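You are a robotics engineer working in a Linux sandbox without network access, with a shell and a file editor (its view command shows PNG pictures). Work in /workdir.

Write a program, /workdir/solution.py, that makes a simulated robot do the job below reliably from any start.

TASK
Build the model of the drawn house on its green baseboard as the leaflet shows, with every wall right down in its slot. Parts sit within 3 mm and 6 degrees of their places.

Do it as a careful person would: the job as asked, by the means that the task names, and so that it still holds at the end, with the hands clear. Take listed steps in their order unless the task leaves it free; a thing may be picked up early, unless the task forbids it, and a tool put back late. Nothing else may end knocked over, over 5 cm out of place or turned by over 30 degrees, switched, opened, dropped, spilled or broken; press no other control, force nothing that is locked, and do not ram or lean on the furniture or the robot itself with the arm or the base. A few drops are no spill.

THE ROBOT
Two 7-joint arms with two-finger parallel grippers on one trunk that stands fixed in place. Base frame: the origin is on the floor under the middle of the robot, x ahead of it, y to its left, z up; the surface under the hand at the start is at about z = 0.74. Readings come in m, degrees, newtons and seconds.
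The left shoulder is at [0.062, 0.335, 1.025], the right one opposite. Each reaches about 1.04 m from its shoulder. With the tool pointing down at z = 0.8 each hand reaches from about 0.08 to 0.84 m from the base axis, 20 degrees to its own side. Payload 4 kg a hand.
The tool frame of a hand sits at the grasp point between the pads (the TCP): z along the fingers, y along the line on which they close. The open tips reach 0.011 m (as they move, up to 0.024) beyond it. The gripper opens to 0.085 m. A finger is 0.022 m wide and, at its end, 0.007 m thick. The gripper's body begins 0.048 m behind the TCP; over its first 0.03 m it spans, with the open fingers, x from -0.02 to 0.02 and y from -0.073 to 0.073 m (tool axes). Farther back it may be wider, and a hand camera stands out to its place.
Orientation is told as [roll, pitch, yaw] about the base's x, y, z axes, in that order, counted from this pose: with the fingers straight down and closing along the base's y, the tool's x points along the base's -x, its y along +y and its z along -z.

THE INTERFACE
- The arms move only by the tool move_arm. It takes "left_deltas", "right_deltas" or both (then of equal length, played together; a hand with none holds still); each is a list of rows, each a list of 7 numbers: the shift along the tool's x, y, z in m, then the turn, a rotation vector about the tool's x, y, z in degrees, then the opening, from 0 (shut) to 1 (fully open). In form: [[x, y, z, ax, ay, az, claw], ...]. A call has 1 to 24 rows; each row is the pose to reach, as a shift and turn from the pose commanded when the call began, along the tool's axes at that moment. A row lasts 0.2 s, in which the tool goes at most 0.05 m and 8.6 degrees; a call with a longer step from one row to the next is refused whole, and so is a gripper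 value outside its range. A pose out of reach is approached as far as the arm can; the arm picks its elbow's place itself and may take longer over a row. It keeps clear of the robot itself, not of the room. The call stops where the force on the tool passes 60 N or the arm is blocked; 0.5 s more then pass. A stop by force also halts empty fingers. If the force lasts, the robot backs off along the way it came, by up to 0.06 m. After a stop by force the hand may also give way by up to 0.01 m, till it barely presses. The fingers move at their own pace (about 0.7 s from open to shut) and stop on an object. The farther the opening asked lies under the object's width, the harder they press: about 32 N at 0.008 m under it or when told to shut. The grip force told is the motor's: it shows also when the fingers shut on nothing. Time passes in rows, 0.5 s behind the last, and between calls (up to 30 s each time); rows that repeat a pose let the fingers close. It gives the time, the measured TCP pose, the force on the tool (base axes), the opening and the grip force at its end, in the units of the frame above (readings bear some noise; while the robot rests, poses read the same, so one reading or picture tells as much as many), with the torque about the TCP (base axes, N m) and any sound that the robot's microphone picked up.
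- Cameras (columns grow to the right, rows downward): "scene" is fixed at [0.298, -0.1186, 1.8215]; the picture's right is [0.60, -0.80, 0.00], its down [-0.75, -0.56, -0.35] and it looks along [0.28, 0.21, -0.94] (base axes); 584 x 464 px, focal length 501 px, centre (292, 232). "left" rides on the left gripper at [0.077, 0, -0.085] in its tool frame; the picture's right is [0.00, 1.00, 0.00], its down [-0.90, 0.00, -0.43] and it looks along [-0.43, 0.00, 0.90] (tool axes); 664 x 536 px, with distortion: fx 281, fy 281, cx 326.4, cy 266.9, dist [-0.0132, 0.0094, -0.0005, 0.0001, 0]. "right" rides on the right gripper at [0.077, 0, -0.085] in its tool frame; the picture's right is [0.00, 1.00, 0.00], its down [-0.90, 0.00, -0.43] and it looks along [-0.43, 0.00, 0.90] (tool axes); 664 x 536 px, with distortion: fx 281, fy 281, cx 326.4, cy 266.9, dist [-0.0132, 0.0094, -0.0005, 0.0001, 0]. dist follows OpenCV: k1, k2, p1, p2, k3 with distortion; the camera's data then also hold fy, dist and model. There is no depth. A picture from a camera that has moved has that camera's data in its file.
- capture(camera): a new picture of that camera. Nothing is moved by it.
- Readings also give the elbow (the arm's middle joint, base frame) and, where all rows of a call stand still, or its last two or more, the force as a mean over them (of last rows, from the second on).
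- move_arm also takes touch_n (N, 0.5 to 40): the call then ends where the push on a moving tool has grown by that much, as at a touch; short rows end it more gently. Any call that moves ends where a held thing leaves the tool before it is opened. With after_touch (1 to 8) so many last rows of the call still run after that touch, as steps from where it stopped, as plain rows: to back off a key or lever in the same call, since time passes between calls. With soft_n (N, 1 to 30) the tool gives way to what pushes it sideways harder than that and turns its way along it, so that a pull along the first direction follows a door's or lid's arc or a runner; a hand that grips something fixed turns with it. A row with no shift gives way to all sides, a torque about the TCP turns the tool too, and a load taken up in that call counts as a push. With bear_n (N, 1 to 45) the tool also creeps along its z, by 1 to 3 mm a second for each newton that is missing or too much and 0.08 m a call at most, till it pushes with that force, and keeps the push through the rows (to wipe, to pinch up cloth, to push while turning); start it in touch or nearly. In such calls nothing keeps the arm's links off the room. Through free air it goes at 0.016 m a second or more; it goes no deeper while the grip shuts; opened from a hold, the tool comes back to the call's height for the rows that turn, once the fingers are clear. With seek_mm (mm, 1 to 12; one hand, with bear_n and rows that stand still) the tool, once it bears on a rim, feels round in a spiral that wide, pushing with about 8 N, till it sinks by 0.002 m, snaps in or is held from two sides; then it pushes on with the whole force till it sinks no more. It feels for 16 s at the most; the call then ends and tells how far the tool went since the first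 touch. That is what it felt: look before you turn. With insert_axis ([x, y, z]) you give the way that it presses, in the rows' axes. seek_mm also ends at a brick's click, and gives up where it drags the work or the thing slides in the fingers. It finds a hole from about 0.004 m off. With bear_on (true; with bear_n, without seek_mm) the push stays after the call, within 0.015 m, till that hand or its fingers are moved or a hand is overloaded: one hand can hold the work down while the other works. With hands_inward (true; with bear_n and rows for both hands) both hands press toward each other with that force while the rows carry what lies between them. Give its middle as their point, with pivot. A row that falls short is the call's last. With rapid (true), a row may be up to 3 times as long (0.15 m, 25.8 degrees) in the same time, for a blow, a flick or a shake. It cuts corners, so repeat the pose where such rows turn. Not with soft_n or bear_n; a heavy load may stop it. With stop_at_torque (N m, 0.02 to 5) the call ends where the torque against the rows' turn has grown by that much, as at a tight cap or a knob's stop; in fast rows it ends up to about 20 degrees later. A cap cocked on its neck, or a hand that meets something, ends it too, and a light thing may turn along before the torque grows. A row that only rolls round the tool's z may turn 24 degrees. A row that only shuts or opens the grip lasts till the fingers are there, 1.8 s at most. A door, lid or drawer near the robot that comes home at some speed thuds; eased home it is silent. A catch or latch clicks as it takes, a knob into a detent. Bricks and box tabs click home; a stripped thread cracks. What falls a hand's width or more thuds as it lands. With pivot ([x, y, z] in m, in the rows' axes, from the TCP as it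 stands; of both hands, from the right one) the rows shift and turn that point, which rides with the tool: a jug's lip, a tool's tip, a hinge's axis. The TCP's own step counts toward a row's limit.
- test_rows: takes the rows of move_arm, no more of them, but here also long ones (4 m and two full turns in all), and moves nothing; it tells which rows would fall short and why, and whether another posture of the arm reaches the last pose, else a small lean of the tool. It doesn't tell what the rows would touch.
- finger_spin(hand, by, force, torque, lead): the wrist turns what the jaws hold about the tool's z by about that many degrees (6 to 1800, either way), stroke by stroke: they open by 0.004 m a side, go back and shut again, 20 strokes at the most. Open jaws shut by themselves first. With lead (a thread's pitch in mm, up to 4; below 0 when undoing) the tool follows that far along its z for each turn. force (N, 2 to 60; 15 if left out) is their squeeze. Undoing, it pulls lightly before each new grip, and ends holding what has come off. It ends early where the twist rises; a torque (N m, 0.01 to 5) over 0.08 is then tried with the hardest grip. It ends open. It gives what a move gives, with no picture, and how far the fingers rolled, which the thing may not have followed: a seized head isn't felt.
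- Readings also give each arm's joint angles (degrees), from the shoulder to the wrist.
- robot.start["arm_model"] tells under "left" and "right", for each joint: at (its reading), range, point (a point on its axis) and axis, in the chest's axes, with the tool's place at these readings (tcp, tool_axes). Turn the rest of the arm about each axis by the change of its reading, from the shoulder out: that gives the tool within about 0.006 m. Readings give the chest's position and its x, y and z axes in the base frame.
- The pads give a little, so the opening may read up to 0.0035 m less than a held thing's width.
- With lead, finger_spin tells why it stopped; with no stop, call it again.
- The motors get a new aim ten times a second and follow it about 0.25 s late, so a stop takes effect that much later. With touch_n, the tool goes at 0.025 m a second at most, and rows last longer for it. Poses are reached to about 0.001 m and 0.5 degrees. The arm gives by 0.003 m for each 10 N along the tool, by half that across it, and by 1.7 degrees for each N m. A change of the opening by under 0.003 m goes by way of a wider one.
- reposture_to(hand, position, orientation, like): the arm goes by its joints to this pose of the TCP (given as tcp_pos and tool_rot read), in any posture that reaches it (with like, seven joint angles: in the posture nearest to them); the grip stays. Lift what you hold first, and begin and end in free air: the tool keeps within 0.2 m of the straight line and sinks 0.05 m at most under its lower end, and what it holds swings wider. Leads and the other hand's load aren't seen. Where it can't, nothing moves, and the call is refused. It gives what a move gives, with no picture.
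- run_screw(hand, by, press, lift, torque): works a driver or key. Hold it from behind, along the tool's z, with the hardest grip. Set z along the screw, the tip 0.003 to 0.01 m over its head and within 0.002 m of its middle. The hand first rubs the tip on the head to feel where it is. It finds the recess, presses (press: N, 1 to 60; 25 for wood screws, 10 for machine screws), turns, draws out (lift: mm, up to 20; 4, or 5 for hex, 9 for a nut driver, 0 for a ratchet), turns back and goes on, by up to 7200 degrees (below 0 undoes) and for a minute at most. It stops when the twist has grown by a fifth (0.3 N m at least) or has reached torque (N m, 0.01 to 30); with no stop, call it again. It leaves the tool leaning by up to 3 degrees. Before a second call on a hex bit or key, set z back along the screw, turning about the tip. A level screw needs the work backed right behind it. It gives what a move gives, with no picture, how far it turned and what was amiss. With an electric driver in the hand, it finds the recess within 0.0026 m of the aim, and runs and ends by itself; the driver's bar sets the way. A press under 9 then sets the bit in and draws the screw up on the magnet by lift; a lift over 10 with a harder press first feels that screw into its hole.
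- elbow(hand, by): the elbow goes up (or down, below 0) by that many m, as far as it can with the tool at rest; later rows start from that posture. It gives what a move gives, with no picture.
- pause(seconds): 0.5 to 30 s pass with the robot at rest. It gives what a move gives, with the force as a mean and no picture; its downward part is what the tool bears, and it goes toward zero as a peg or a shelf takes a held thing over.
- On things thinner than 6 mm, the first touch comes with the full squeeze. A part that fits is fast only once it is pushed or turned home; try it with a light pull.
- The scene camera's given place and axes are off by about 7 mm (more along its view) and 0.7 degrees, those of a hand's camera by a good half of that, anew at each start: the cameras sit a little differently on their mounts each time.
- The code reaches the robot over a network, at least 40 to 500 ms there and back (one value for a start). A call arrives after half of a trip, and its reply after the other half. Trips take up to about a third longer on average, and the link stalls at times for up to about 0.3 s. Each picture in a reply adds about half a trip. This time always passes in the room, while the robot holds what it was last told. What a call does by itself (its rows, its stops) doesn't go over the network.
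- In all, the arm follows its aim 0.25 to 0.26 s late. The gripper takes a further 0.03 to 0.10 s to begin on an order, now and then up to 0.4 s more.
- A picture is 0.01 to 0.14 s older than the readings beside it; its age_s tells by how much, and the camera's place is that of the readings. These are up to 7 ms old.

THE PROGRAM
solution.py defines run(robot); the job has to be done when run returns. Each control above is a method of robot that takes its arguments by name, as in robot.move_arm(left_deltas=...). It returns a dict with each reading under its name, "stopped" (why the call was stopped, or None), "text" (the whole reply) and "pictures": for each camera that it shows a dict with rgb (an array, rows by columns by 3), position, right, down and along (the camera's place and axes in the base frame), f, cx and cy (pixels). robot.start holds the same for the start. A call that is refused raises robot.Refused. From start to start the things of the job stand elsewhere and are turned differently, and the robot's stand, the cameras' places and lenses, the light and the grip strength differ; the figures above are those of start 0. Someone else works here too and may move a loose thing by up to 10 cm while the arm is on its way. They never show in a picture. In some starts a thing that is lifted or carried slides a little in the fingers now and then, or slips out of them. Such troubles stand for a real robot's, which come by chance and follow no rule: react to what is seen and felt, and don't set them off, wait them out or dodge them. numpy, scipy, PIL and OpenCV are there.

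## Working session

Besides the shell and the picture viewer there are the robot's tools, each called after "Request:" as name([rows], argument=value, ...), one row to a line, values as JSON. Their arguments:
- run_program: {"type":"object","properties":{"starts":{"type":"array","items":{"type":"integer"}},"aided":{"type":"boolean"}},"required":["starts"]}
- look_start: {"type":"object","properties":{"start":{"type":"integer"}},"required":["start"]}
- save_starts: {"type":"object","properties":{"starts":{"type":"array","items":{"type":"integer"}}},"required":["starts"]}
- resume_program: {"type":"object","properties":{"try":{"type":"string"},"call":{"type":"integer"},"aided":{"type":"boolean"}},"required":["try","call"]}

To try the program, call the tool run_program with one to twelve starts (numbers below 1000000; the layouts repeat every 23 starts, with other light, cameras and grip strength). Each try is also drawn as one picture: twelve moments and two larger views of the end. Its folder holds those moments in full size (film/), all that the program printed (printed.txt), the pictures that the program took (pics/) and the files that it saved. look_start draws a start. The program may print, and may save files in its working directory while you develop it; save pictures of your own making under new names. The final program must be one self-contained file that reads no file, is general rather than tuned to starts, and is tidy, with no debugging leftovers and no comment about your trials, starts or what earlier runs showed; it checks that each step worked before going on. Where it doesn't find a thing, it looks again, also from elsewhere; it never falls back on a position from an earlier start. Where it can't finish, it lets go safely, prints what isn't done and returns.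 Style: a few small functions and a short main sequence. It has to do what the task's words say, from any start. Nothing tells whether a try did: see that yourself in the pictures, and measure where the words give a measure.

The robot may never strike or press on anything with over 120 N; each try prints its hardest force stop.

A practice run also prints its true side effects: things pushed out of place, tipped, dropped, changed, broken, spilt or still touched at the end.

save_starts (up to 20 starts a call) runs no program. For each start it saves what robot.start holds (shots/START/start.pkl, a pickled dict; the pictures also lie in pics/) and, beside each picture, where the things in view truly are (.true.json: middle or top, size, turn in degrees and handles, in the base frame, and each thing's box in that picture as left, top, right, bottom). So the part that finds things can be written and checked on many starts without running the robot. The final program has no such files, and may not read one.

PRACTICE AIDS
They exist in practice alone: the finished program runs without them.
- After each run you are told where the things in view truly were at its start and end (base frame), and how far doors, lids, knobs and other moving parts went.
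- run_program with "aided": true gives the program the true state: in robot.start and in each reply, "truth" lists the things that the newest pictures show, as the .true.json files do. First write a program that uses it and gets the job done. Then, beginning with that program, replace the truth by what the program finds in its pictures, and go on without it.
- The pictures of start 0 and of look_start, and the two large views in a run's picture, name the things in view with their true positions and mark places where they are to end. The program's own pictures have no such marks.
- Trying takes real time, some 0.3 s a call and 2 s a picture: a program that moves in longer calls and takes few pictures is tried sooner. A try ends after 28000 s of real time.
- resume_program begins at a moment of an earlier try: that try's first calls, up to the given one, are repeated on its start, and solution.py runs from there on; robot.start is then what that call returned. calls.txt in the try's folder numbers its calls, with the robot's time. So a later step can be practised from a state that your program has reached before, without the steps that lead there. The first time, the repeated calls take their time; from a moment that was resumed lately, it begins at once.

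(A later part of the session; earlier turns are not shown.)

View /workdir/tmp/a.png

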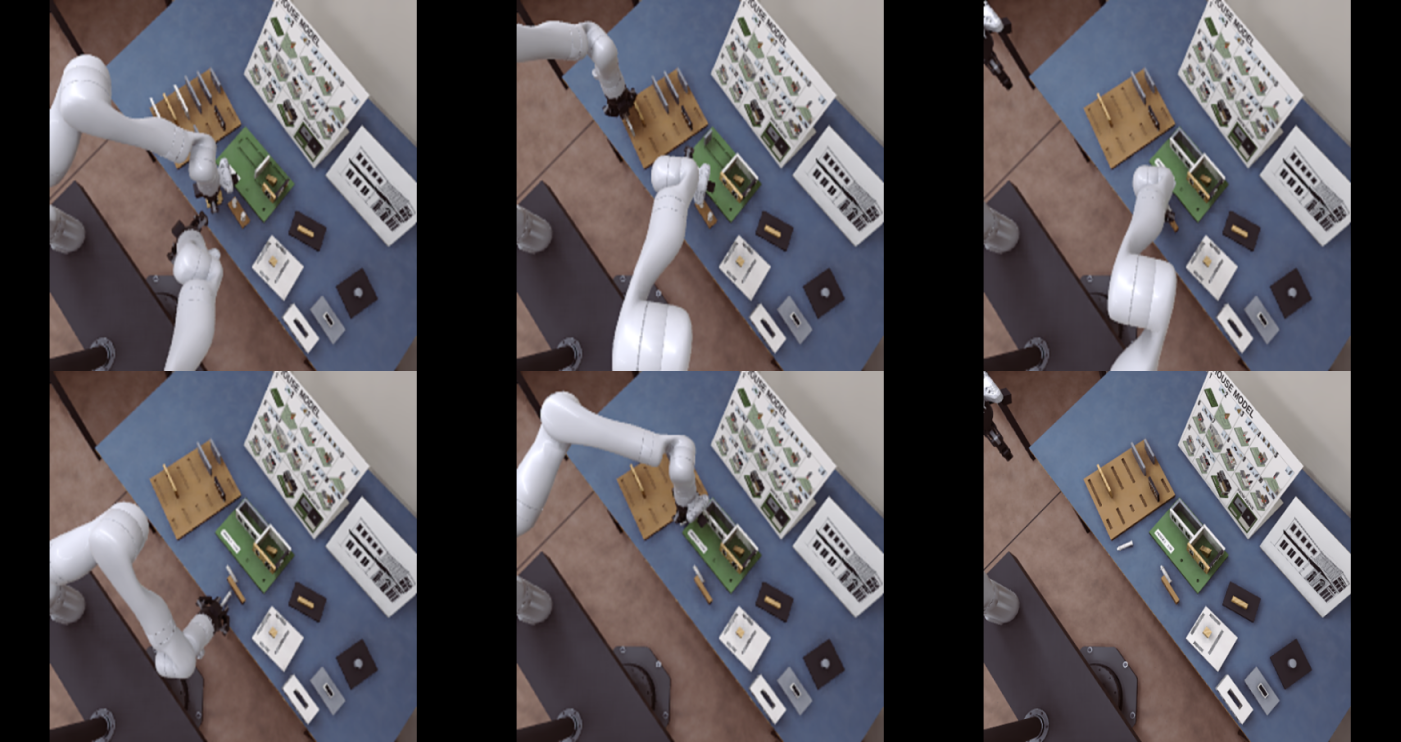

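```bash
cd /workdir && ls && ls src && wc -l src/* && cat src/10_geometry* src/20_kit*
```

```text
build.py
pics
runs
shots
solution.py
src
start0
tmp
10_geometry.py
20_kit.py
30_vision.py
35_search.py
40_arm.py
50_plan.py
60_job.py
dev_drops.txt
dev_tail.txt
  199 src/10_geometry.py
  138 src/20_kit.py
  241 src/30_vision.py
   98 src/35_search.py
  169 src/40_arm.py
  169 src/50_plan.py
  457 src/60_job.py
   29 src/dev_drops.txt
   81 src/dev_tail.txt
 1581 total
"""Builds the model house on its green baseboard, in the order of the leaflet.

Every part is a small model of boxes and cylinders. The models are matched to the hand cameras'
pictures, first by colour and then by their edges, and they also serve to choose grips that touch
nothing else. Lengths are in millimetres, angles in degrees, and poses are 4 x 4 matrices.
"""
from collections import namedtuple
from functools import cached_property, lru_cache
from itertools import product

import cv2
import numpy as np
from numpy.linalg import inv, norm
from scipy.spatial import cKDTree
from scipy.spatial.distance import cdist
from scipy.spatial.transform import Rotation

TABLE_Z = 740.0
X, Y, Z = AXES = np.eye(3)
CHANCE = np.random.default_rng(0)


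class Mishap(Exception):
    """A step did not work out."""


# ---------------------------------------------------------------- geometry

def frame(rotation=AXES, position=(0, 0, 0)):
    result = np.eye(4)
    result[:3, :3], result[:3, 3] = rotation, position
    return result


def pose(x=0, y=0, z=0, yaw=0, pitch=0, roll=0):
    return frame(Rotation.from_euler("xyz", [roll, pitch, yaw], degrees=True).as_matrix(), (x, y, z))


def turn(vector):
    return Rotation.from_rotvec(vector, degrees=True).as_matrix()


def to_step(motion):
    """A pose as six numbers: a shift and a rotation vector."""
    return np.r_[motion[:3, 3], Rotation.from_matrix(motion[:3, :3]).as_rotvec(degrees=True)]


def from_step(step):
    return frame(turn(step[3:]), step[:3])


def shifted(place, by):
    return frame(position=by) @ place


def apply(place, points):
    return points @ place[..., :3, :3].swapaxes(-1, -2) + place[..., :3, 3]


def unit(vectors):
    return vectors / (norm(vectors, axis=-1, keepdims=True) + 1e-12)


def angle(cosine):
    return np.degrees(np.arccos(np.clip(cosine, -1, 1)))


def swing(start, end):
    """The shortest turn from one direction to another, as a rotation vector."""
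    return unit(np.cross(start, end)) * angle(unit(start) @ unit(end))


def distinct(places, spacing, count):
    """The first so many poses that differ from each other."""
    kept = []
    for place in places:
        if len(kept) < count and all(norm(to_step(inv(other) @ place)) > spacing for other in kept):
            kept.append(place)
    return kept


def ramp(value, zero, one):
    return np.clip((value - zero) / (one - zero), 0, 1)


# ---------------------------------------------------------------- shapes

BLUE, GREEN, WOOD, LIGHT, DARK = range(5)
WIDE = 999.0
CORNERS = np.array(list(product((-1, 1), repeat=3)))
CIRCLE = np.array([turn(Z * a) @ X for a in np.arange(0, 360, 22.5)])
Piece = namedtuple("Piece", "edges hull colour centre half facing")
Body = namedtuple("Body", "shape pose")


def edge(a, b, normals, radius=0, bright=False):
    """Samples along an edge: point, direction, its faces' normals, a round outline's radius, if it is a bright line."""
    points = np.linspace(a, b, max(1, round(norm(b - a) / 3)) + 2)[1:-1]
    return [[*p, *unit(b - a), *normals[0], *normals[1], radius, bright] for p in points]


def box(x, y, length, width, bottom, top, colour=DARK, bevel=0):
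    centre, half = np.array([x, y, (bottom + bevel + top) / 2]), np.array([length, width, top - bottom - bevel]) / 2
    edges = []
    for i, a, b in product(range(3), (-1, 1), (-1, 1)):
        first, second = a * AXES[i - 1], b * AXES[i - 2]
        middle, along = centre + half * (first + second), half * AXES[i]
        edges += edge(middle - along, middle + along, (first, second))
    return Piece(edges, centre + half * CORNERS - bevel * Z * (CORNERS < 0), colour, centre, half, None)


def cylinder(diameter, start, end, colour, rim=True):
    radius, outward = diameter / 2, np.sign(end - start) * Z
    edges = [row for r in (-radius, radius) for row in edge(Z * start, Z * end, (Z, -Z), r)]
    if rim:
        edges += [[*(n * radius + Z * end), *np.cross(Z, n), *outward, *n, 0, False] for n in CIRCLE]
    hull = np.vstack([CIRCLE * radius + Z * z for z in (start, end)])
    return Piece(edges, hull, colour, hull.mean(0), np.ptp(hull, axis=0) * [0.35, 0.35, 0.5], None)


def mark(centre, length, width, colour=None, facing=Z, bright=False):
    """A flat rectangle on a face: a label, a window or the mouth of a slot."""
    hull = centre + np.array([(-1, -1), (1, -1), (1, 1), (-1, 1)]) @ [X * length, np.cross(facing, X) * width] / 2
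    edges = [row for i in range(4) for row in edge(hull[i - 1], hull[i], (facing, facing), 0, bright)]
    return Piece(edges, hull, colour, None, None, facing)


def hole(centre, diameter):
    hull = centre + CIRCLE * diameter / 2
    edges = [[*p, *np.cross(Z, n), *Z, *Z, 0, False] for p, n in zip(hull, CIRCLE)]
    return Piece(edges, hull, None, None, None, Z)


class Shape:
    """A rigid body of pieces; the first gives its main colour. A handle is a piece and the axes to grip it along."""

    def __init__(self, *pieces, handles=()):
        self.pieces, self.handles = pieces, handles
        self.hull = np.vstack([p.hull for p in pieces])
        self.centres = np.array([p.centre for p in pieces if p.facing is None])
        self.halves = np.array([p.half for p in pieces if p.facing is None])
        self.middle = np.average(self.centres, 0, self.halves.prod(1))
        self.volume = 8 * self.halves.prod(1).sum()
        edges = np.array([row for p in pieces for row in p.edges])
        across = 0.2 * (edges[:, 6:9] - edges[:, 9:12])
        seam = (self.holds(edges[:, :3] + across) | self.holds(edges[:, :3] - across)) & across.any(1) & (edges[:, 12] == 0)
        self.edges = edges[~seam]
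        plain = self.edges[self.edges[:, 13] == 0]
        self.few_edges = plain[np.linspace(0, len(plain) - 1, 48, dtype=int)]

    def holds(self, points):
        return (abs(points[:, None] - self.centres) < self.halves + 0.01).all(2).any(1)


class Solids:
    """The boxes of several bodies, for distances and lines of sight."""

    def __init__(self, bodies):
        frames = [(inv(body.pose), body.shape) for body in bodies]
        self.rotations = np.array([f[:3, :3] for f, shape in frames for _ in shape.centres])
        self.offsets = np.vstack([f[:3, 3] - shape.centres for f, shape in frames])[..., None]
        self.halves = np.vstack([shape.halves for _, shape in frames])[..., None]
        self.owners = [body for body in bodies for _ in body.shape.centres]

    def distance(self, points):
        outside = abs(self.rotations @ points.T + self.offsets) - self.halves
        return (norm(np.maximum(outside, 0), axis=1) + np.minimum(outside.max(1), 0)).min(0)

    def entry(self, starts, ends, margin=0):
        """How far from each start to its end (0 to 1) the first box is met; 1 where none is."""
        start, ray = self.rotations @ starts.T + self.offsets, self.rotations @ (ends - starts).T + 1e-9
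        middle, spread = -start / ray, (self.halves + margin) / abs(ray)
        enters, leaves = np.clip((middle - spread).max(1), 0, 1), (middle + spread).min(1)
        return np.where(enters < leaves, enters, 1).min(0)

    def hide(self, points, eye, owner):
        """Which of the owner's points cannot be seen from the eye."""
        return self.entry(points, eye, np.array([-0.1 if o is owner else 1.0 for o in self.owners])[:, None, None]) < 1

    def heights(self, grid, eye):
        """At what height the lines of sight from the eye to a grid on the table end."""
        rows = [self.entry(np.broadcast_to(eye, row.shape), row) for row in grid]
        return eye[2] + np.array(rows) * (TABLE_Z - eye[2])


def corners(body):
    return apply(body.pose, body.shape.hull)


def clearance(body, others):
    """The least distance from a body to the others (below 0 where they overlap), up to 20."""
    low, high = corners(body).min(0) - 20, corners(body).max(0) + 20
    near = [o for o in others if (corners(o).max(0) > low).all() and (corners(o).min(0) < high).all()]
    if not near:
        return 20.0
    own, theirs = (np.vstack([apply(b.pose, b.shape.edges[:, :3]) for b in group]) for group in ([body], near))
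    return min(20.0, Solids(near).distance(own).min(), Solids([body]).distance(theirs).min())


# ---------------------------------------------------------------- the kit

Wall = namedtuple("Wall", "length tab colour in_rack in_house")
GROUND_WALLS = {
    "tall glazed wall": Wall(70, 56, DARK, (61, -75), (110, 24, 90)),
    "short plain wall": Wall(70, 50, LIGHT, (61, 125), (14, 24, 90)),
    "arched door wall": Wall(57, 43, WOOD, (61, 25), (85.5, -16, 0)),
    "arched window wall": Wall(46, 32, WOOD, (61, -125), (33, -16, 0)),
    "long plain wall": Wall(104, 88, LIGHT, (-61, -25), (62, 64, 0)),
    "wing end wall": Wall(34, 22, LIGHT, (61, -25), (-106, 34, 90)),
    "wing window wall": Wall(119, 103, LIGHT, (-61, -125), (-50.5, 12, 0)),
    "wing back wall": Wall(119, 96, LIGHT, (-61, 25), (-50.5, 56, 0)),
}
UPPER_WALLS = {
    "low glazed wall": Wall(70, 44, DARK, (61, 75), (48, 22, 90)),
    "short upper wall": Wall(70, 38, LIGHT, (-61, 125), (-48, 22, 90)),
    "long boarded wall": Wall(104, 80, WOOD, (-61, -75), (0, -18, 0)),
    "long upper wall": Wall(104, 72, LIGHT, (-61, 75), (0, 62, 0)),
}
COLUMNS = {"left column": (-25, (20, -56)), "right column": (25, (104, -56))}


def slots(walls, z):
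    sizes = [(9, w.tab + 1) if w.in_house[2] else (w.tab + 1, 9) for w in walls.values()]
    return [mark((*w.in_house[:2], z), *size) for w, size in zip(walls.values(), sizes)]


def wall_shape(wall, height):
    body, tab = box(0, 0, wall.length, 8, 8, height, wall.colour), box(0, 0, wall.tab, 8, 0, 8, wall.colour, bevel=1.5)
    frames = [mark((0, 4.3 * side, height / 2 + 3.3), 63, height - 12.5, facing=side * Y, bright=True)
              for side in (-1, 1) if wall.colour == DARK]
    ends = [box(side * (wall.tab / 2 - 8), 0, 16, 8, 0, height) for side in (-1, 1) if wall.tab > 60]
    spans = [(span, [2]) for span in (box(0, 0, wall.tab, 8, 0, height), *ends)]
    return Shape(body, tab, *frames, handles=[(body, [0, 1]), *spans])


def slab(plate, knob, *details):
    return Shape(plate, knob, *details, handles=[(knob, [0, 1])])


BOARD = Shape(box(0, 0, 260, 164, 0, 18, GREEN), mark((-68, -60, 18), 90, 20, LIGHT), mark((62, 24, 18), 41, 17),
              *slots(GROUND_WALLS, 18), *(hole((*place, 18), 9.6) for _, place in COLUMNS.values()))
RACK = Shape(box(-9, 0, 236, 286, 0, 14, WOOD),
             *(mark((*wall.in_rack, 14), wall.tab + 4, 10) for wall in (GROUND_WALLS | UPPER_WALLS).values()))
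HOLDER = Shape(box(0, 0, 90, 36, 0, 14, WOOD), *(hole((x, 0, 14), 9.6) for x, _ in COLUMNS.values()))
COLUMN = Shape(*(cylinder(*size, LIGHT, rim=False) for size in ((12.4, 10, 27), (14, 27, 30), (12.4, 30, 58))),
               *(cylinder(*size, LIGHT) for size in ((8.2, 7, 0), (15, 7, 10), (15, 58, 61))),
               handles=[(cylinder(15, 7, 61, LIGHT), [0, 1])])
STAIRS = Shape(*(box(5 * i - 17.5, 0, 5, 16, 0, 13.5 + 5.5 * i, WOOD, 1.5) for i in range(8)),
               handles=[(box(8, 0, 24, 16, 0, 46), [1]), (box(0, 0, 40, 16, 0, 13), [0])])
PORCH_DECK = slab(box(0, 0, 116, 140, 5, 17, LIGHT), box(0, 22, 20, 24, 17, 39, WOOD),
                  box(0, 22, 87, 71, 0, 5, LIGHT), *slots(UPPER_WALLS, 17))
WING_DECK = slab(box(0, 0, 118.5, 74, 5, 17), box(6.75, 9, 56, 14, 17, 32, WOOD), box(6.75, 9, 103, 35, 0, 5))
WING_ROOF = slab(box(0, 0, 112, 58, 7, 12, LIGHT), box(0, 0, 36, 16, 12, 26, LIGHT),
                 box(0, 0, 56, 14, 0, 7, LIGHT), mark((0, 0, 26), 31.7, 11.7, DARK))
MAIN_ROOF = slab(box(0, 0, 110, 94, 5, 11), cylinder(24, 11, 28, LIGHT), box(0, 0, 87, 71, 0, 5))
STOREY = Shape(box(0, 0, 116, 52, 0, 40, LIGHT), mark((0, 0, 40), 57, 15),
               *(mark((22 * i, 26 * side, 22), 15.5, 17.5, DARK, side * Y) for i in range(-2, 3) for side in (-1, 1)),
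               handles=[(box(0, 0, 116, 52, 0, 40), [1, 2])])


class Thing:
    """A shape that rides on its base (a thing or a hand), or stands by itself; local is None while it is lost."""

    def __init__(self, name, shape, base=None, local=None):
        self.name, self.shape, self.base, self.local = name, shape, base, local
        self.last_seen = self.origin = None

    @property
    def known(self):
        return self.local is not None and (self.base is None or self.base.known)

    @property
    def pose(self):
        return self.base.pose @ self.local if self.base else self.local

    @property
    def middle(self):
        return apply(self.pose, self.shape.middle)

    @property
    def chain(self):
        """The thing itself, then all that it rides on."""
        return [self] + (self.base.chain if self.base else [])

    def put(self, place, base=None):
        self.base, self.local = base, inv(base.pose) @ place if base else place

    def lose(self):
        self.last_seen = self.pose
        self.put(None)


class Part(Thing):
    """A thing that belongs at a place on its seat, goes in by some depth and fits in so many ways round."""

    def __init__(self, name, shape, seat, place, depth, ways, base=None, local=None):
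        super().__init__(name, shape, base, local)
        self.seat, self.depth = seat, depth
        self.places = np.array([place @ pose(yaw=360 * i / ways) for i in range(ways)])
        self.origin = base and self.whereabouts()

    def whereabouts(self):
        return Thing(self.name, self.shape, self.base, self.local)

    @property
    def in_place(self):
        if self.base is not self.seat:
            return False
        offset = apply(self.local, self.shape.middle) - apply(self.places[0], self.shape.middle)
        return norm(offset[:2]) < 2 and offset[2] < 1.5 and angle(self.local[2, 2]) < 3


def wall_parts(walls, height, rack, seat, foot):
    return [Part(name, wall_shape(w, height), seat, pose(*w.in_house[:2], foot, w.in_house[2]), 7, 2,
                 rack, pose(*w.in_rack, 7)) for name, w in walls.items()]


def make_kit():
    """The board, the rack and the column holder, and then the parts in the leaflet's order."""
    board, rack, holder = Thing("baseboard", BOARD), Thing("wall rack", RACK), Thing("column holder", HOLDER)
    wing_deck = Part("wing deck", WING_DECK, board, pose(-55.75, 25, 67), 5, 1)
    porch_deck = Part("porch deck", PORCH_DECK, board, pose(62, 2, 67), 5, 1)
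    storey = Part("wing storey", STOREY, wing_deck, pose(6.75, 9, 17), 15, 2)
    return [board, rack, holder], [
        Part("staircase", STAIRS, board, pose(62, 24, 10), 8, 1),
        *wall_parts(GROUND_WALLS, 61, rack, board, 11),
        *(Part(name, COLUMN, board, pose(*place, 11), 7, 16, holder, pose(x, 0, 7))
          for name, (x, place) in COLUMNS.items()),
        wing_deck,
        porch_deck,
        *wall_parts(UPPER_WALLS, 55, rack, porch_deck, 10),
        storey,
        Part("wing roof", WING_ROOF, storey, pose(0, 0, 33), 7, 2),
        Part("main roof", MAIN_ROOF, porch_deck, pose(0, 22, 60), 5, 2),
    ]
```

```bash
cd /workdir && cat src/50_plan*
```

```text
# ---------------------------------------------------------------- choosing grips

FINGER_ROOM, REGRIP_COST = 14, 4.0
Move = namedtuple("Move", "arm grip width place final")


def grips_across(handle, axis):
    """The ways to close the fingers on a handle along one of its axes: tool pose and width."""
    centre, half = handle.hull.mean(0), np.ptp(handle.hull, axis=0) / 2
    spins = range(0, 90, 18) if len(handle.hull) > len(CORNERS) else [0]
    width, bite = round(2 * half[axis]), np.minimum(2 * half - np.minimum(half / 2, 3), PAD)
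    for y, lean in product((AXES[axis], -AXES[axis]), np.arange(0, 360, 7.5)):
        z = turn(y * lean) @ AXES[axis - 1]
        x = np.cross(y, z)
        at_rim = -np.sign(z) * (half - bite + PAD / 2 * (abs(x) + abs(z)))
        pads = [at_rim * a for a in AXES if abs(z @ a) > 0.6] + [at_rim] * int(abs(z).max() < 0.87)
        for pad, spin in product(pads, spins):
            yield pose(*centre, spin) @ frame(np.c_[x, y, z], pad - z * (fingertip(width) - PAD / 2)), width


@lru_cache(None)
def grips(shape):
    ways = [way for handle, axes in shape.handles for axis in axes for way in grips_across(handle, axis)
            if way[1] + FINGER_ROOM < OPEN]
    return [np.array(column) for column in zip(*ways)]


def rests(part):
    """The ways in which a part can lie on a table, each with the angle by which it may tip without falling."""
    sides = [pose(roll=90) @ pose(yaw=90 * i) for i in range(4)]
    found = []
    for way in [pose(), *sides, pose(roll=180)]:
        points = apply(way, part.shape.hull - part.shape.middle)
        height = -points[:, 2].min()
        foot = points[points[:, 2] < 0.5 - height, :2]
        tipping = heading((height, min(foot.max(0).min(), -foot.min(0).max())))
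        if tipping > 3:
            found.append((pose(z=height) @ way @ pose(*-part.shape.middle), tipping))
    return found


def grip_costs(arms, shape, places, tools, widths):
    """The cost of each arm and grip (columns) at each place of the part (rows), obstacles aside."""
    costs = np.full((len(places), len(arms), len(tools)), np.inf)
    place, grip = np.nonzero(places[:, 2, :3] @ tools[:, :3, 2].T < -0.55)
    held = places[place] @ tools[grip]
    pads = held[:, :3, 3] + held[:, :3, 2] * (fingertip(widths[grip, None]) - PAD / 2)
    weight = (places[place] @ [*shape.middle, 1])[:, :3] - pads
    twisting = (np.cross(weight, Z) * held[:, :3, 1]).sum(1) * shape.volume / 1.2e6
    for i, arm in enumerate(arms):
        costs[place, i, grip] = arm.strain(held) + twisting ** 2 + (widths[grip] / 70) ** 2
    return costs.reshape(len(places), -1)


def withdrawn(tool, by):
    """The tool pose, drawn up as steeply as the faces between its fingers allow."""
    return shifted(tool, by * unit(Z - tool[:3, 1] * tool[2, 1]))


def crowding(part, place, grip, width, others, taken):
    """The cost of how near the gripper comes to other things; infinite where it would touch."""
    shut, ajar = (Body(gripper(min(gap, OPEN)), place @ grip) for gap in (width, width + FINGER_ROOM))
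    if corners(shut)[:, 2].min() < TABLE_Z + 1 or not taken and clearance(ajar, [Body(part.shape, place)]) < 0.5:
        return np.inf
    room = min(clearance(hand, others) for hand in (shut, ajar, Body(ajar.shape, withdrawn(ajar.pose, 25))))
    return np.inf if room < 1 else 3 * ramp(room, 8, 1) ** 2


def way_out(part, others):
    """The direction in which a part can be lifted without catching on anything above it."""
    ways = [Z, *(Z + CIRCLE[::2])]
    return max(ways, key=lambda way: min(0.5, *(clearance(Body(part.shape, shifted(part.pose, far * way + 12 * Z)), others)
                                                for far in range(5, 60, 10))))


def cheapest_chain(costs, stays, check):
    """The cheapest way of (grip, place) moves from place 0 to a place whose stay is free, and its cost.

    check(place, grip) adds to the cost of a grip; it is asked only about grips on a chosen way.
    """
    checked = set()
    while True:
        from_place = np.where(stays == 0, 0, np.inf)
        for _ in range(4):
            from_grip = (costs + from_place[:, None]).min(0)
            from_place = np.where(stays == 0, 0, (costs + from_grip).min(1) + stays)
        if np.isinf(from_place[0]):
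            return [], np.inf
        place, moves, used = 0, [], set()
        while stays[place]:
            grip = (costs[place] + from_grip).argmin()
            moves.append((grip, (costs[:, grip] + from_place).argmin()))
            used |= {(place, grip), (moves[-1][1], grip)}
            place = moves[-1][1]
        if used <= checked:
            return moves, from_place[0] - stays[0]
        for pair in used - checked:
            costs[pair] += check(*pair)
        checked |= used


def resting_places(part, others, spots):
    """The poses in which the part could be set down at the spots, each with its cost."""
    stops = [(pose(*spot, yaw) @ rest, REGRIP_COST + 10 / tipping)
             for rest, tipping in rests(part) for spot in spots for yaw in range(0, 360, 30)]
    return [stop for stop in stops if clearance(Body(part.shape, shifted(stop[0], 8 * Z)), others) > 7]


def plan_move(arms, part, others, goals, stops=()):
    """The first move on the part's way to one of the goals, by way of the stops if need be, and the way's cost."""
    tools, widths = grips(part.shape)
    held = part.base in arms
    if held:
        tools, widths = np.r_[[inv(part.local)], tools], np.r_[round(part.base.gap), widths]
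    places = np.array([part.pose, *goals, *(place for place, _ in stops)])
    stays = np.array([REGRIP_COST] + [0] * len(goals) + [stay for _, stay in stops])

    @lru_cache(None)
    def check(place, grip):
        return crowding(part, places[place], tools[grip], widths[grip], others, taken=held and grip == 0)

    costs = grip_costs(arms, part.shape, places, tools, widths)
    if held:
        costs[0] = np.where(np.arange(costs.shape[1]) == arms.index(part.base) * len(tools), 0, np.inf)
    moves, cost = cheapest_chain(costs, stays, lambda place, column: check(place, column % len(tools)))
    if not moves:
        return None, cost
    (arm, grip), place = divmod(moves[0][0], len(tools)), places[moves[0][1]]
    return Move(arms[arm], tools[grip], widths[grip], place, len(moves) == 1), cost


def slides(part, others, table):
    """The level shifts that are open to a fallen part."""
    for way in CIRCLE:
        for far in range(10, 170, 10):
            body = Body(part.shape, shifted(part.pose, far * way + 4 * Z))
            if clearance(body, others) < 0 or table[plan_cells(corners(body))].min() < 5:
                break
            if far % 30 == 0:
                yield far * way


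def grip_cost_after(arms, part, others, shift):
    """How hard a part would be to grip after a shift; infinite if it would not lie flat there."""
    face = part.pose[:3, np.ptp(part.shape.hull, axis=0).argmin()]
    rotation = turn(swing(np.copysign(1, face[2]) * face, Z)) @ part.pose[:3, :3]
    flat = frame(rotation, part.middle + shift - rotation @ part.shape.middle)
    points = apply(flat, np.vstack([part.shape.middle, part.shape.hull, part.shape.edges[:, :3]]))
    ground = Solids(others).heights([points * [1, 1, 0] + TABLE_Z * Z], points[0] + 1e5 * Z)[0]
    lying = Thing(part.name, part.shape, None, shifted(flat, (ground[0] - points[:, 2].min()) * Z))
    return plan_move(arms, lying, others, [lying.pose])[1] if ground[0] > ground.max() - 1 else np.inf


def plan_drag(arms, part, others, table):
    """The arm and the two tool poses with which shut fingertips draw a fallen part to where it can be gripped."""
    top = part.middle + 100 * Z * (1 - Solids([part]).entry(part.middle[None] + 100 * Z, part.middle))
    drags = []
    for shift in slides(part, others, table):
        cost = min(grip_cost_after(arms, part, others, shift), 20) + norm(shift) / 40
        for arm, yaw in product(arms, range(0, 360, 30)):
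            tools = np.array([arm.within_reach(pose(*tip, yaw) @ DOWN @ pose(z=-fingertip(0)), tip)
                              for tip in np.linspace(top, top + shift, 6)])
            drags.append((cost + norm(top + shift - arm.shoulder) / 20 + arm.strain(tools, 0).max(), arm, tools))
    for cost, arm, tools in sorted(drags, key=lambda drag: drag[0]):
        if np.isfinite(cost) and all(clearance(Body(gripper(0), tool), others) > 4 for tool in tools):
            return arm, tools[0], tools[-1]
    raise Mishap(f"cannot get a grip on the {part.name}")
```

```bash
cd /workdir && cat src/60_job*
```

```text
# ---------------------------------------------------------------- the job

ARM_SPACING, TRIES = 150, 8


class Bench:
    """The two arms, and what they know of the things on the table."""

    def __init__(self, robot):
        self.arms = [Arm(robot, "left"), Arm(robot, "right")]
        self.stands, self.parts = make_kit()
        self.board = self.stands[0]
        self.table = np.zeros(PLAN.shape[:2])  # how far each cell of the plan lies within the bare table's rim
        self.under_way = None  # the part that has been taken up and not yet put down
        self.calibrated = False

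    @property
    def things(self):
        return [thing for thing in self.stands + self.parts if thing.known]

    @property
    def missing(self):
        """The things that still stand as they were laid out, but at an unknown place; the largest first."""
        things = [thing for thing in self.stands + self.parts if thing.local is None and not thing.origin]
        return sorted(things, key=lambda thing: -thing.shape.volume)

    @property
    def skyline(self):
        return max([TABLE_Z + 72] + [corners(t)[:, 2].max() for t in self.things if t.base not in self.arms])

    def group(self, thing):
        return [thing] + [part for part in self.parts if thing in part.chain[1:]]

    def load(self, arm):
        return next((part for part in self.parts if part.base is arm), None)

    def besides(self, thing):
        return [other for other in self.things if thing not in other.chain]

    def other(self, arm):
        return self.arms[arm is self.arms[0]]

    def look(self, arm):
        return arm.look(self.other(arm))


def overhead(bench, arm, tool):
    """The tool pose, raised so that the hand and its load pass over everything."""
    load = np.vstack([corners(thing) for thing in bench.group(arm)])
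    return shifted(tool, Z * max(0, bench.skyline + 20 - apply(tool @ inv(arm.pose), load)[:, 2].min()))


def way_over(bench, arm, target):
    """The way to the target, or to above it, and whether it keeps clear of the other arm."""
    path, other = [arm.within_reach(overhead(bench, arm, tool)) for tool in arm.route(target)], bench.other(arm)
    return path, cdist(arm.spheres(np.array(path + [target])), other.spheres(other.pose)).min() > ARM_SPACING


def travel(bench, arm, target):
    path, clear = way_over(bench, arm, target)
    if not clear and target is not arm.rest:
        travel(bench, bench.other(arm), bench.other(arm).rest)
    if not arm.move(*path):
        raise Mishap(f"the {arm.name} arm was stopped on its way")


def watch(bench, arm, target):
    """Points the idle hand's camera at the target, from as near as the other arm allows."""
    for back, aside in ((150, 150), (170, 190), (170, 250), (170, 310)):
        for tool in arm.viewpoints(target, np.array([-back, aside * arm.outward, 200]))[:5]:
            if way_over(bench, arm, tool)[1]:
                return travel(bench, arm, tool)


def look_from(bench, arm, target, offset, twist=0):
    tools = arm.viewpoints(np.array(target), np.array(offset), twist)
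    travel(bench, arm, tools[0] if tools else arm.rest)
    return bench.look(arm)


def recognise(bench, thing, views):
    """Searches the views for a thing that stands by itself, and tells whether it was found."""
    group, found = bench.group(thing), [(0.35, None)]
    thing.put(np.eye(4))
    bodies = [Body(member.shape, member.pose) for member in group]
    guessed = [guess for view in views for guess in guesses(view, bodies, [np.eye(4)], bench.besides(thing))]
    for score, place in sorted(guessed, key=lambda guess: -guess[0])[:6]:
        thing.put(place)
        fit(views, bench.things, thing, SLIDING, COARSE[2:])
        share = support(views, bench.things, thing)
        found.append((score * (share if bench.calibrated else 0.5 + share / 2), thing.pose))
    thing.put(max(found, key=lambda guess: guess[0])[1])
    note('recognise', thing.name, sorted([round(float(f[0]), 2) for f in found[1:]])[::-1], thing.known and to_step(thing.pose))  # DEV
    return thing.known


def map_table(bench, views):
    """Notes where the table top is: all that is blue, or hidden by a known thing."""
    seen = [(view.plan[BLUE] > 0) | (paint(view, bench.things, (0, 0), PLAN.shape[:2]) > 0) for view in views]
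    top = cv2.morphologyEx(np.uint8(np.any([bench.table, *seen], 0)), cv2.MORPH_CLOSE, np.ones((5, 5)))
    bench.table = cv2.distanceTransform(top, cv2.DIST_L2, 5) * CELL


def survey(bench, wanted):
    """Looks over the whole table, from further places while a wanted thing is missing."""
    for sideways, lean in ((250, 0), (100, 150), (400, -150)):
        views = [look_from(bench, arm, (x, sideways * arm.outward, TABLE_Z), (offset, lean * arm.outward, 400))
                 for arm in bench.arms for x, offset in ((540, -20), (720, -120))]
        if all([thing.known or recognise(bench, thing, views) for thing in wanted]):
            return map_table(bench, views)
    raise Mishap("cannot find the " + ", the ".join(thing.name for thing in wanted if not thing.known))


def calibrate(bench, arm):
    """Learns how the hand's camera sits on its mount, by looking at the board from all round."""
    board = bench.board
    views = [look_from(bench, arm, board.middle, (-100 + x, 50 * arm.outward + y, 230), twist)
             for x, y, twist in ((0, 70, -130), (-70, 0, -60), (70, 0, 0), (0, -70, 60), (-40, 40, 130))]
    _, mount = fit(views, [board], board, SLIDING, (20, 20, 14, 14) + COARSE, jitter=CAMERA_JITTER, mount=CAMERA_MOUNT)
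    note('calibrate', arm.name, to_step(mount), to_step(board.pose), [support([view], [board], board) for view in views])  # DEV
    if min(support([view], [board], board) for view in views) < 0.8:
        board.put(None)
        raise Mishap("the baseboard is not where it was")
    arm.mount = arm.mount @ mount


def relocate(bench, thing, views):
    """Measures anew where a thing is, and takes it as lost if the views do not show it there."""
    stand = thing in bench.stands
    share = settle(views, bench.things, thing, SEATED if thing.base else SLIDING, enough=0.75 if stand else 0.9)
    if stand:
        fit(views, bench.things, thing, SLIDING, LOCAL, jitter=CAMERA_JITTER)
    snap(bench, views, 'relocate', thing, share, to_step(thing.local))  # DEV
    if share < 0.45:
        thing.lose()
        raise Mishap(f"the {thing.name} is not where it was")


def sight(bench, part, arms):
    """Takes a picture with each of the hands, and measures the part and the stand that it is on."""
    views = [bench.look(arm) for arm in arms]
    for thing in dict.fromkeys([part.chain[-1], part]):
        relocate(bench, thing, views)
    return views


def covered(bench, part):
    above = [other for other in bench.parts if other.known and other.in_place and other.middle[2] > part.middle[2] + 15]
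    return clearance(Body(part.shape, shifted(part.pose, 9 * Z)), above) < -1


def review(bench, stand, views):
    """Measures anew those uncovered parts on a stand that the views do not show as they were left."""
    for part in bench.group(stand)[1:]:
        if part.known and not covered(bench, part) and support(views, bench.things, part, trust=30) < 0.6:
            before = part.pose  # DEV
            share = settle(views, bench.things, part, LEANING, part.pose, enough=0.7)
            snap(bench, views, 'review', part, share, to_step(inv(before) @ part.pose))  # DEV
            if share < 0.45:
                part.lose()


def examine(bench, part):
    """Looks at a loose part from both of its sides, to be sure which way round it is."""
    arm = min(bench.arms, key=lambda arm: norm(arm.shoulder - part.middle))
    middle, across = part.middle, part.pose[:3, 1] * [100, 100, 0]
    if not recognise(bench, part, [look_from(bench, arm, middle, side * across + [-40, 0, 250]) for side in (1, -1)]):
        raise Mishap(f"the {part.name} is not where it was")


def free_spots(bench, part):
    """Places to set the part down: on the table, and on the bare corner of the baseboard."""
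    sizes = abs(part.shape.hull - part.shape.middle).max(0)
    spots = PLAN[::12, ::12][bench.table[::12, ::12] > norm(sizes) + 15]
    spots = spots[Solids(bench.besides(part)).distance(spots + 10 * Z) > np.median(sizes) + 10]
    nearest = sorted(spots, key=lambda spot: max(norm(spot - arm.shoulder) for arm in bench.arms))
    return [apply(bench.board.pose, np.array([-70, -45, 18])), *nearest[:20]]


def choose_move(bench, part, due):
    """The part's next move: towards its place if it is due, or else just out of the way."""
    others, goals = bench.besides(part), part.seat.pose @ part.places if due else []
    move, cost = plan_move(bench.arms, part, others, goals)
    if cost > 2 * REGRIP_COST:
        stops = resting_places(part, others, free_spots(bench, part))
        move, cost = plan_move(bench.arms, part, others, goals if due else [place for place, _ in stops], stops)
    move and note('plan', part.name, move.arm.name, 'w', move.width, 'final', move.final and due, 'cost', cost, 'lean', angle(-(part.pose @ move.grip)[2, 2]), to_step(move.place))  # DEV
    return move


def remoteness(bench, place):
    """How far the nearer arm would have to stretch for the back wall, were the baseboard at that place."""
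    wrists = apply(place, np.array([(62 + aside, 64, 360) for aside in (-200, 200)]))
    return cdist(wrists, [arm.shoulder for arm in bench.arms]).min()


def draw_board_nearer(bench):
    """Pulls the baseboard a little by its back edge, if the arms could hardly reach its back slots."""
    if bench.missing:
        survey(bench, bench.missing)
    board, others, pulls = bench.board, bench.besides(bench.board), []
    if remoteness(bench, board.pose) < FULL_REACH - 8:
        return
    for arm, nearer, skew, spin, lean in product(bench.arms, range(8, 37, 4), (-1, 0, 1), (-90, 90), (10, 20, 30)):
        place = board.pose @ pose(y=-nearer, yaw=skew * nearer / 4)
        hook = pose(roll=lean) @ pose(yaw=spin) @ DOWN
        outline = apply(hook, gripper(OPEN).edges[:, :3])
        tips = outline[outline[:, 2] < outline[:, 2].min() + 14]
        hook = shifted(hook, [0, 82, 4] - tips.min(0) * [0, 1, 1])
        tools = np.array([board.pose @ shifted(hook, 6 * Y), place @ hook, place @ shifted(hook, 6 * Y)])
        if min(clearance(Body(BOARD, place), others), clearance(Body(gripper(OPEN), tools[0]), others)) > 5:
            pulls.append((max(remoteness(bench, place), FULL_REACH - 40) + nearer / 2 + arm.strain(tools).sum(), arm, tools, place))
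    if pulls:
        _, arm, (behind, pulled, free), place = min(pulls, key=lambda pull: pull[0])
        note('pull', arm.name, remoteness(bench, board.pose), _, to_step(behind), to_step(pulled))  # DEV
        travel(bench, arm, shifted(behind, 60 * Z))
        relocate(bench, board, [bench.look(arm)])
        if not arm.move(behind, stride=5, touch_n=5):
            raise Mishap("the fingers met something behind the baseboard")
        arm.move(pulled, free, stride=2, touch_n=25)
        board.put(place)
        travel(bench, arm, shifted(free, 100 * Z))
        relocate(bench, board, [bench.look(arm)])


def pick(bench, part, move):
    arm = move.arm
    travel(bench, arm, withdrawn(part.pose @ move.grip, 60))
    sight(bench, part, [arm])
    tool = part.pose @ move.grip
    arm.opening = min(move.width + FINGER_ROOM, OPEN)
    if not (arm.move(withdrawn(tool, 32), stride=15) and arm.move(tool, stride=4, touch_n=5)):
        raise Mishap(f"the fingers met something above the {part.name}")
    arm.set_fingers(0)
    note('at grip', to_step(inv(tool) @ arm.pose), arm.gap)  # DEV
    if abs(arm.gap - move.width) > 4:
        raise Mishap(f"the fingers missed the {part.name}")
    way, lifted = way_out(part, bench.besides(part)), shifted(arm.pose, 12 * Z)
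    bench.under_way, part.origin, part.base, part.local = part, part.whereabouts(), arm, inv(move.grip)
    if not arm.move(lifted, shifted(lifted, 50 * norm(way[:2]) * way), stride=4):
        raise Mishap(f"the {part.name} did not come up")


def measure(bench, arm, part, goal):
    """Measures with both cameras where the goal is, and how the part sits in the fingers."""
    if arm.gap < 4:
        raise Mishap(f"the {part.name} slipped out of the fingers")
    views = [bench.look(arm), bench.look(bench.other(arm))]
    if goal.base:
        relocate(bench, goal.chain[-1], views)
    before = part.local  # DEV
    share = settle(views, bench.things, part, GRIPPED, arm.pose @ pose(z=12))
    snap(bench, views, 'measure', part, share, to_step(inv(goal.pose) @ part.pose), 'slip', to_step(inv(before) @ part.local), 'gap', arm.gap)  # DEV
    if share < 0.4:
        raise Mishap(f"cannot see how the {part.name} sits in the fingers")


def bring(arm, part, goal, *offsets, **how):
    return arm.move(*(shifted(goal.pose, offset) @ inv(part.local) for offset in offsets), **how)


def roomy_side(bench, part, goal):
    """A small shift that keeps the part off its neighbours while it goes down past them."""
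    shifts = [np.zeros(3), *(3 * CIRCLE[::2] @ goal.pose[:3, :3].T * [1, 1, 0])]
    ghosts = [Body(part.shape, shifted(goal.pose, shift + (part.depth + 5) * Z)) for shift in shifts]
    return shifts[np.argmax([min(3.5, clearance(ghost, bench.besides(part))) for ghost in ghosts])]


def hover(bench, arm, part, goal, height):
    """Carries the part over its goal, sets it straight there, and lowers it to that height."""
    aside = roomy_side(bench, part, goal)
    travel(bench, arm, shifted(goal.pose, aside + (height + 18) * Z) @ inv(part.local))
    watch(bench, bench.other(arm), goal.middle)
    measure(bench, arm, part, goal)
    level = max(part.middle[2] - goal.middle[2] - 8, height)
    if not bring(arm, part, goal, aside + level * Z, aside + height * Z, stride=5, touch_n=5):
        raise Mishap(f"the {part.name} met something on its way down")


def insert(bench, arm, part, goal, depth):
    """Lowers the part from just over its goal till it is right down."""
    for attempt in range(4):
        measure(bench, arm, part, goal)
        bring(arm, part, goal, (depth + 2.5) * Z, -3 * Z, -0.5 * Z, stride=1.2, touch_n=8)
        note('down', to_step(inv(goal.pose) @ part.pose))  # DEV
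        if attempt and part.middle[2] - goal.middle[2] > 2.2:
            arm.seek()
            note('seek', to_step(inv(goal.pose) @ part.pose)[:3])  # DEV
        if arm.gap > 4 and part.middle[2] - goal.middle[2] < 2.2:
            return
        bring(arm, part, goal, (depth + 6) * Z, stride=3)
    review(bench, bench.board, [bench.look(bench.other(arm))])
    raise Mishap(f"the {part.name} does not go in")


def let_go(bench, arm):
    arm.set_fingers(arm.gap + FINGER_ROOM)
    arm.move(withdrawn(arm.pose, 30), overhead(bench, arm, withdrawn(arm.pose, 60)), stride=15)
    arm.set_fingers(OPEN)


def put_down(bench, part, goal):
    arm, depth = part.base, part.depth if goal.base else 0
    hover(bench, arm, part, goal, depth + 8)
    insert(bench, arm, part, goal, depth)
    part.put(goal.pose, goal.base)
    let_go(bench, arm)
    views = sight(bench, part, bench.arms)
    note('placed', part.name, to_step(inv(goal.pose) @ part.pose))  # DEV
    bench.under_way = None
    review(bench, part.chain[-1], views)


def search_round(bench, part, spot):
    """Looks for a fallen part from four sides of a spot, and gives the views if it is there."""
    arm = min(bench.arms, key=lambda arm: norm(arm.shoulder - spot))
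    views = [look_from(bench, arm, (*spot[:2], TABLE_Z + 30), offset)
             for offset in ((30, 0, 280), (-40, 130, 250), (-160, 0, 240), (-40, -130, 250))]
    discover(views, bench.things, bench.table, part, spot)
    snap_fallen(bench, views, part, spot)  # DEV
    return views if part.known else None


def check_surroundings(bench, spot, views):
    """Measures what a falling part may have hit round a spot, and looks for what it has knocked over."""
    standing = bench.things
    for stand in bench.stands:
        if Solids([stand]).distance(spot[None]) < 120:
            settle(views, bench.things, stand, SLIDING, enough=0.75)
            review(bench, stand, views)
    for part in standing:
        if part.local is None:
            discover(views, bench.things, bench.table, part, part.last_seen[:3, 3])
            snap_fallen(bench, views, part, part.last_seen[:3, 3])  # DEV


def find_fallen(bench, part):
    """Searches back along the way that a part came and then all round, and takes a second, closer look."""
    lost = apply(part.last_seen, part.shape.middle)
    back = part.origin.middle - lost
    for offset in (0, *150 * CIRCLE[::2]):
        if search_round(bench, part, lost + unit(back) * min(40, norm(back)) + offset):
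            spot = part.middle
            part.lose()
            if views := search_round(bench, part, spot):
                return check_surroundings(bench, spot, views)
    raise Mishap(f"cannot find the {part.name}")


def drag(bench, part):
    """Draws a part that no grip can take into the open, with the fingertips resting on it."""
    arm, start, end = plan_drag(bench.arms, part, bench.besides(part), bench.table)
    note('drag', part.name, arm.name, to_step(start), to_step(end))  # DEV
    travel(bench, arm, shifted(start, 60 * Z))
    arm.set_fingers(0)
    arm.move(shifted(start, -8 * Z), stride=3, touch_n=2)
    note('drag touch', to_step(arm.pose))  # DEV
    arm.move(end, stride=norm(end - start) / 22, bear_n=4)
    note('drag end', to_step(arm.pose))  # DEV
    arm.move(overhead(bench, arm, arm.pose), stride=15)
    arm.set_fingers(OPEN)
    part.origin = part.whereabouts()
    part.put(shifted(part.pose, end[:3, 3] - start[:3, 3]))
    part.lose()


def move_on(bench, part, due):
    """Finds the part and makes one move with it."""
    if bench.missing:
        survey(bench, bench.missing)
    if not part.known:
        find_fallen(bench, part)
    elif not part.origin:
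        examine(bench, part)
    move = choose_move(bench, part, due)
    if not move:
        if not part.base:
            drag(bench, part)
        raise Mishap(f"no grip would take the {part.name} to its place")
    goal = Thing("goal", part.shape)
    goal.put(move.place, part.seat if due and move.final else None)
    if part.base is not move.arm:
        pick(bench, part, move)
    put_down(bench, part, goal)


def build(bench, parts):
    """Makes moves till these parts are in place."""
    for _ in range(5):
        due = next((part for part in parts if not part.in_place), None)
        if not due:
            return
        move_on(bench, bench.under_way or due, bench.under_way in (None, due))
    raise Mishap(f"the {due.name} does not sit right")


def back_off(bench):
    """Lifts both hands clear after a mishap, and notes what they have dropped."""
    for arm in bench.arms:
        if bench.load(arm) and arm.gap < 4:
            bench.load(arm).lose()
        if not bench.load(arm) and arm.opening < OPEN:
            let_go(bench, arm)
        arm.move(overhead(bench, arm, arm.pose), stride=10)
        if arm.bend < 0:
            arm.move(shifted(arm.pose, 80 * Z))
            arm.raise_elbow()


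def persist(bench, step, *details):
    """Does a step, again after each mishap up to a limit, and tells whether it got done."""
    for tries_left in reversed(range(TRIES)):
        try:
            step(bench, *details)
            return True
        except Mishap as mishap:
            note('MISHAP', mishap)  # DEV
            print("Trying again:" if tries_left else "Giving up:", mishap)
            back_off(bench)
    return False


def get_ready(bench):
    for arm in bench.arms:
        arm.raise_elbow()
    survey(bench, [bench.board])
    for arm in bench.arms:
        calibrate(bench, arm)
    bench.calibrated = True
    survey(bench, bench.missing)


def put_back(bench):
    """Returns a held part to where it was taken from."""
    for part in filter(None, map(bench.load, bench.arms)):
        put_down(bench, part, part.origin)


def stand_clear(bench):
    for arm in bench.arms:
        if bench.load(arm):
            arm.move(shifted(arm.pose, (TABLE_Z - arm.pose[2, 3]) * Z), stride=5, touch_n=4)
            bench.load(arm).lose()
            let_go(bench, arm)
        travel(bench, arm, arm.rest)


def run(robot):
    bench = Bench(robot)
    if persist(bench, get_ready) and persist(bench, draw_board_nearer):
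        for count in range(len(bench.parts)):
            if not persist(bench, build, bench.parts[:count + 1]):
                persist(bench, put_back)
                break
    persist(bench, stand_clear)
    left = [part.name for part in bench.parts if not part.in_place]
    print("Not in place: " + ", ".join(left) if left else "The house is built.")
```

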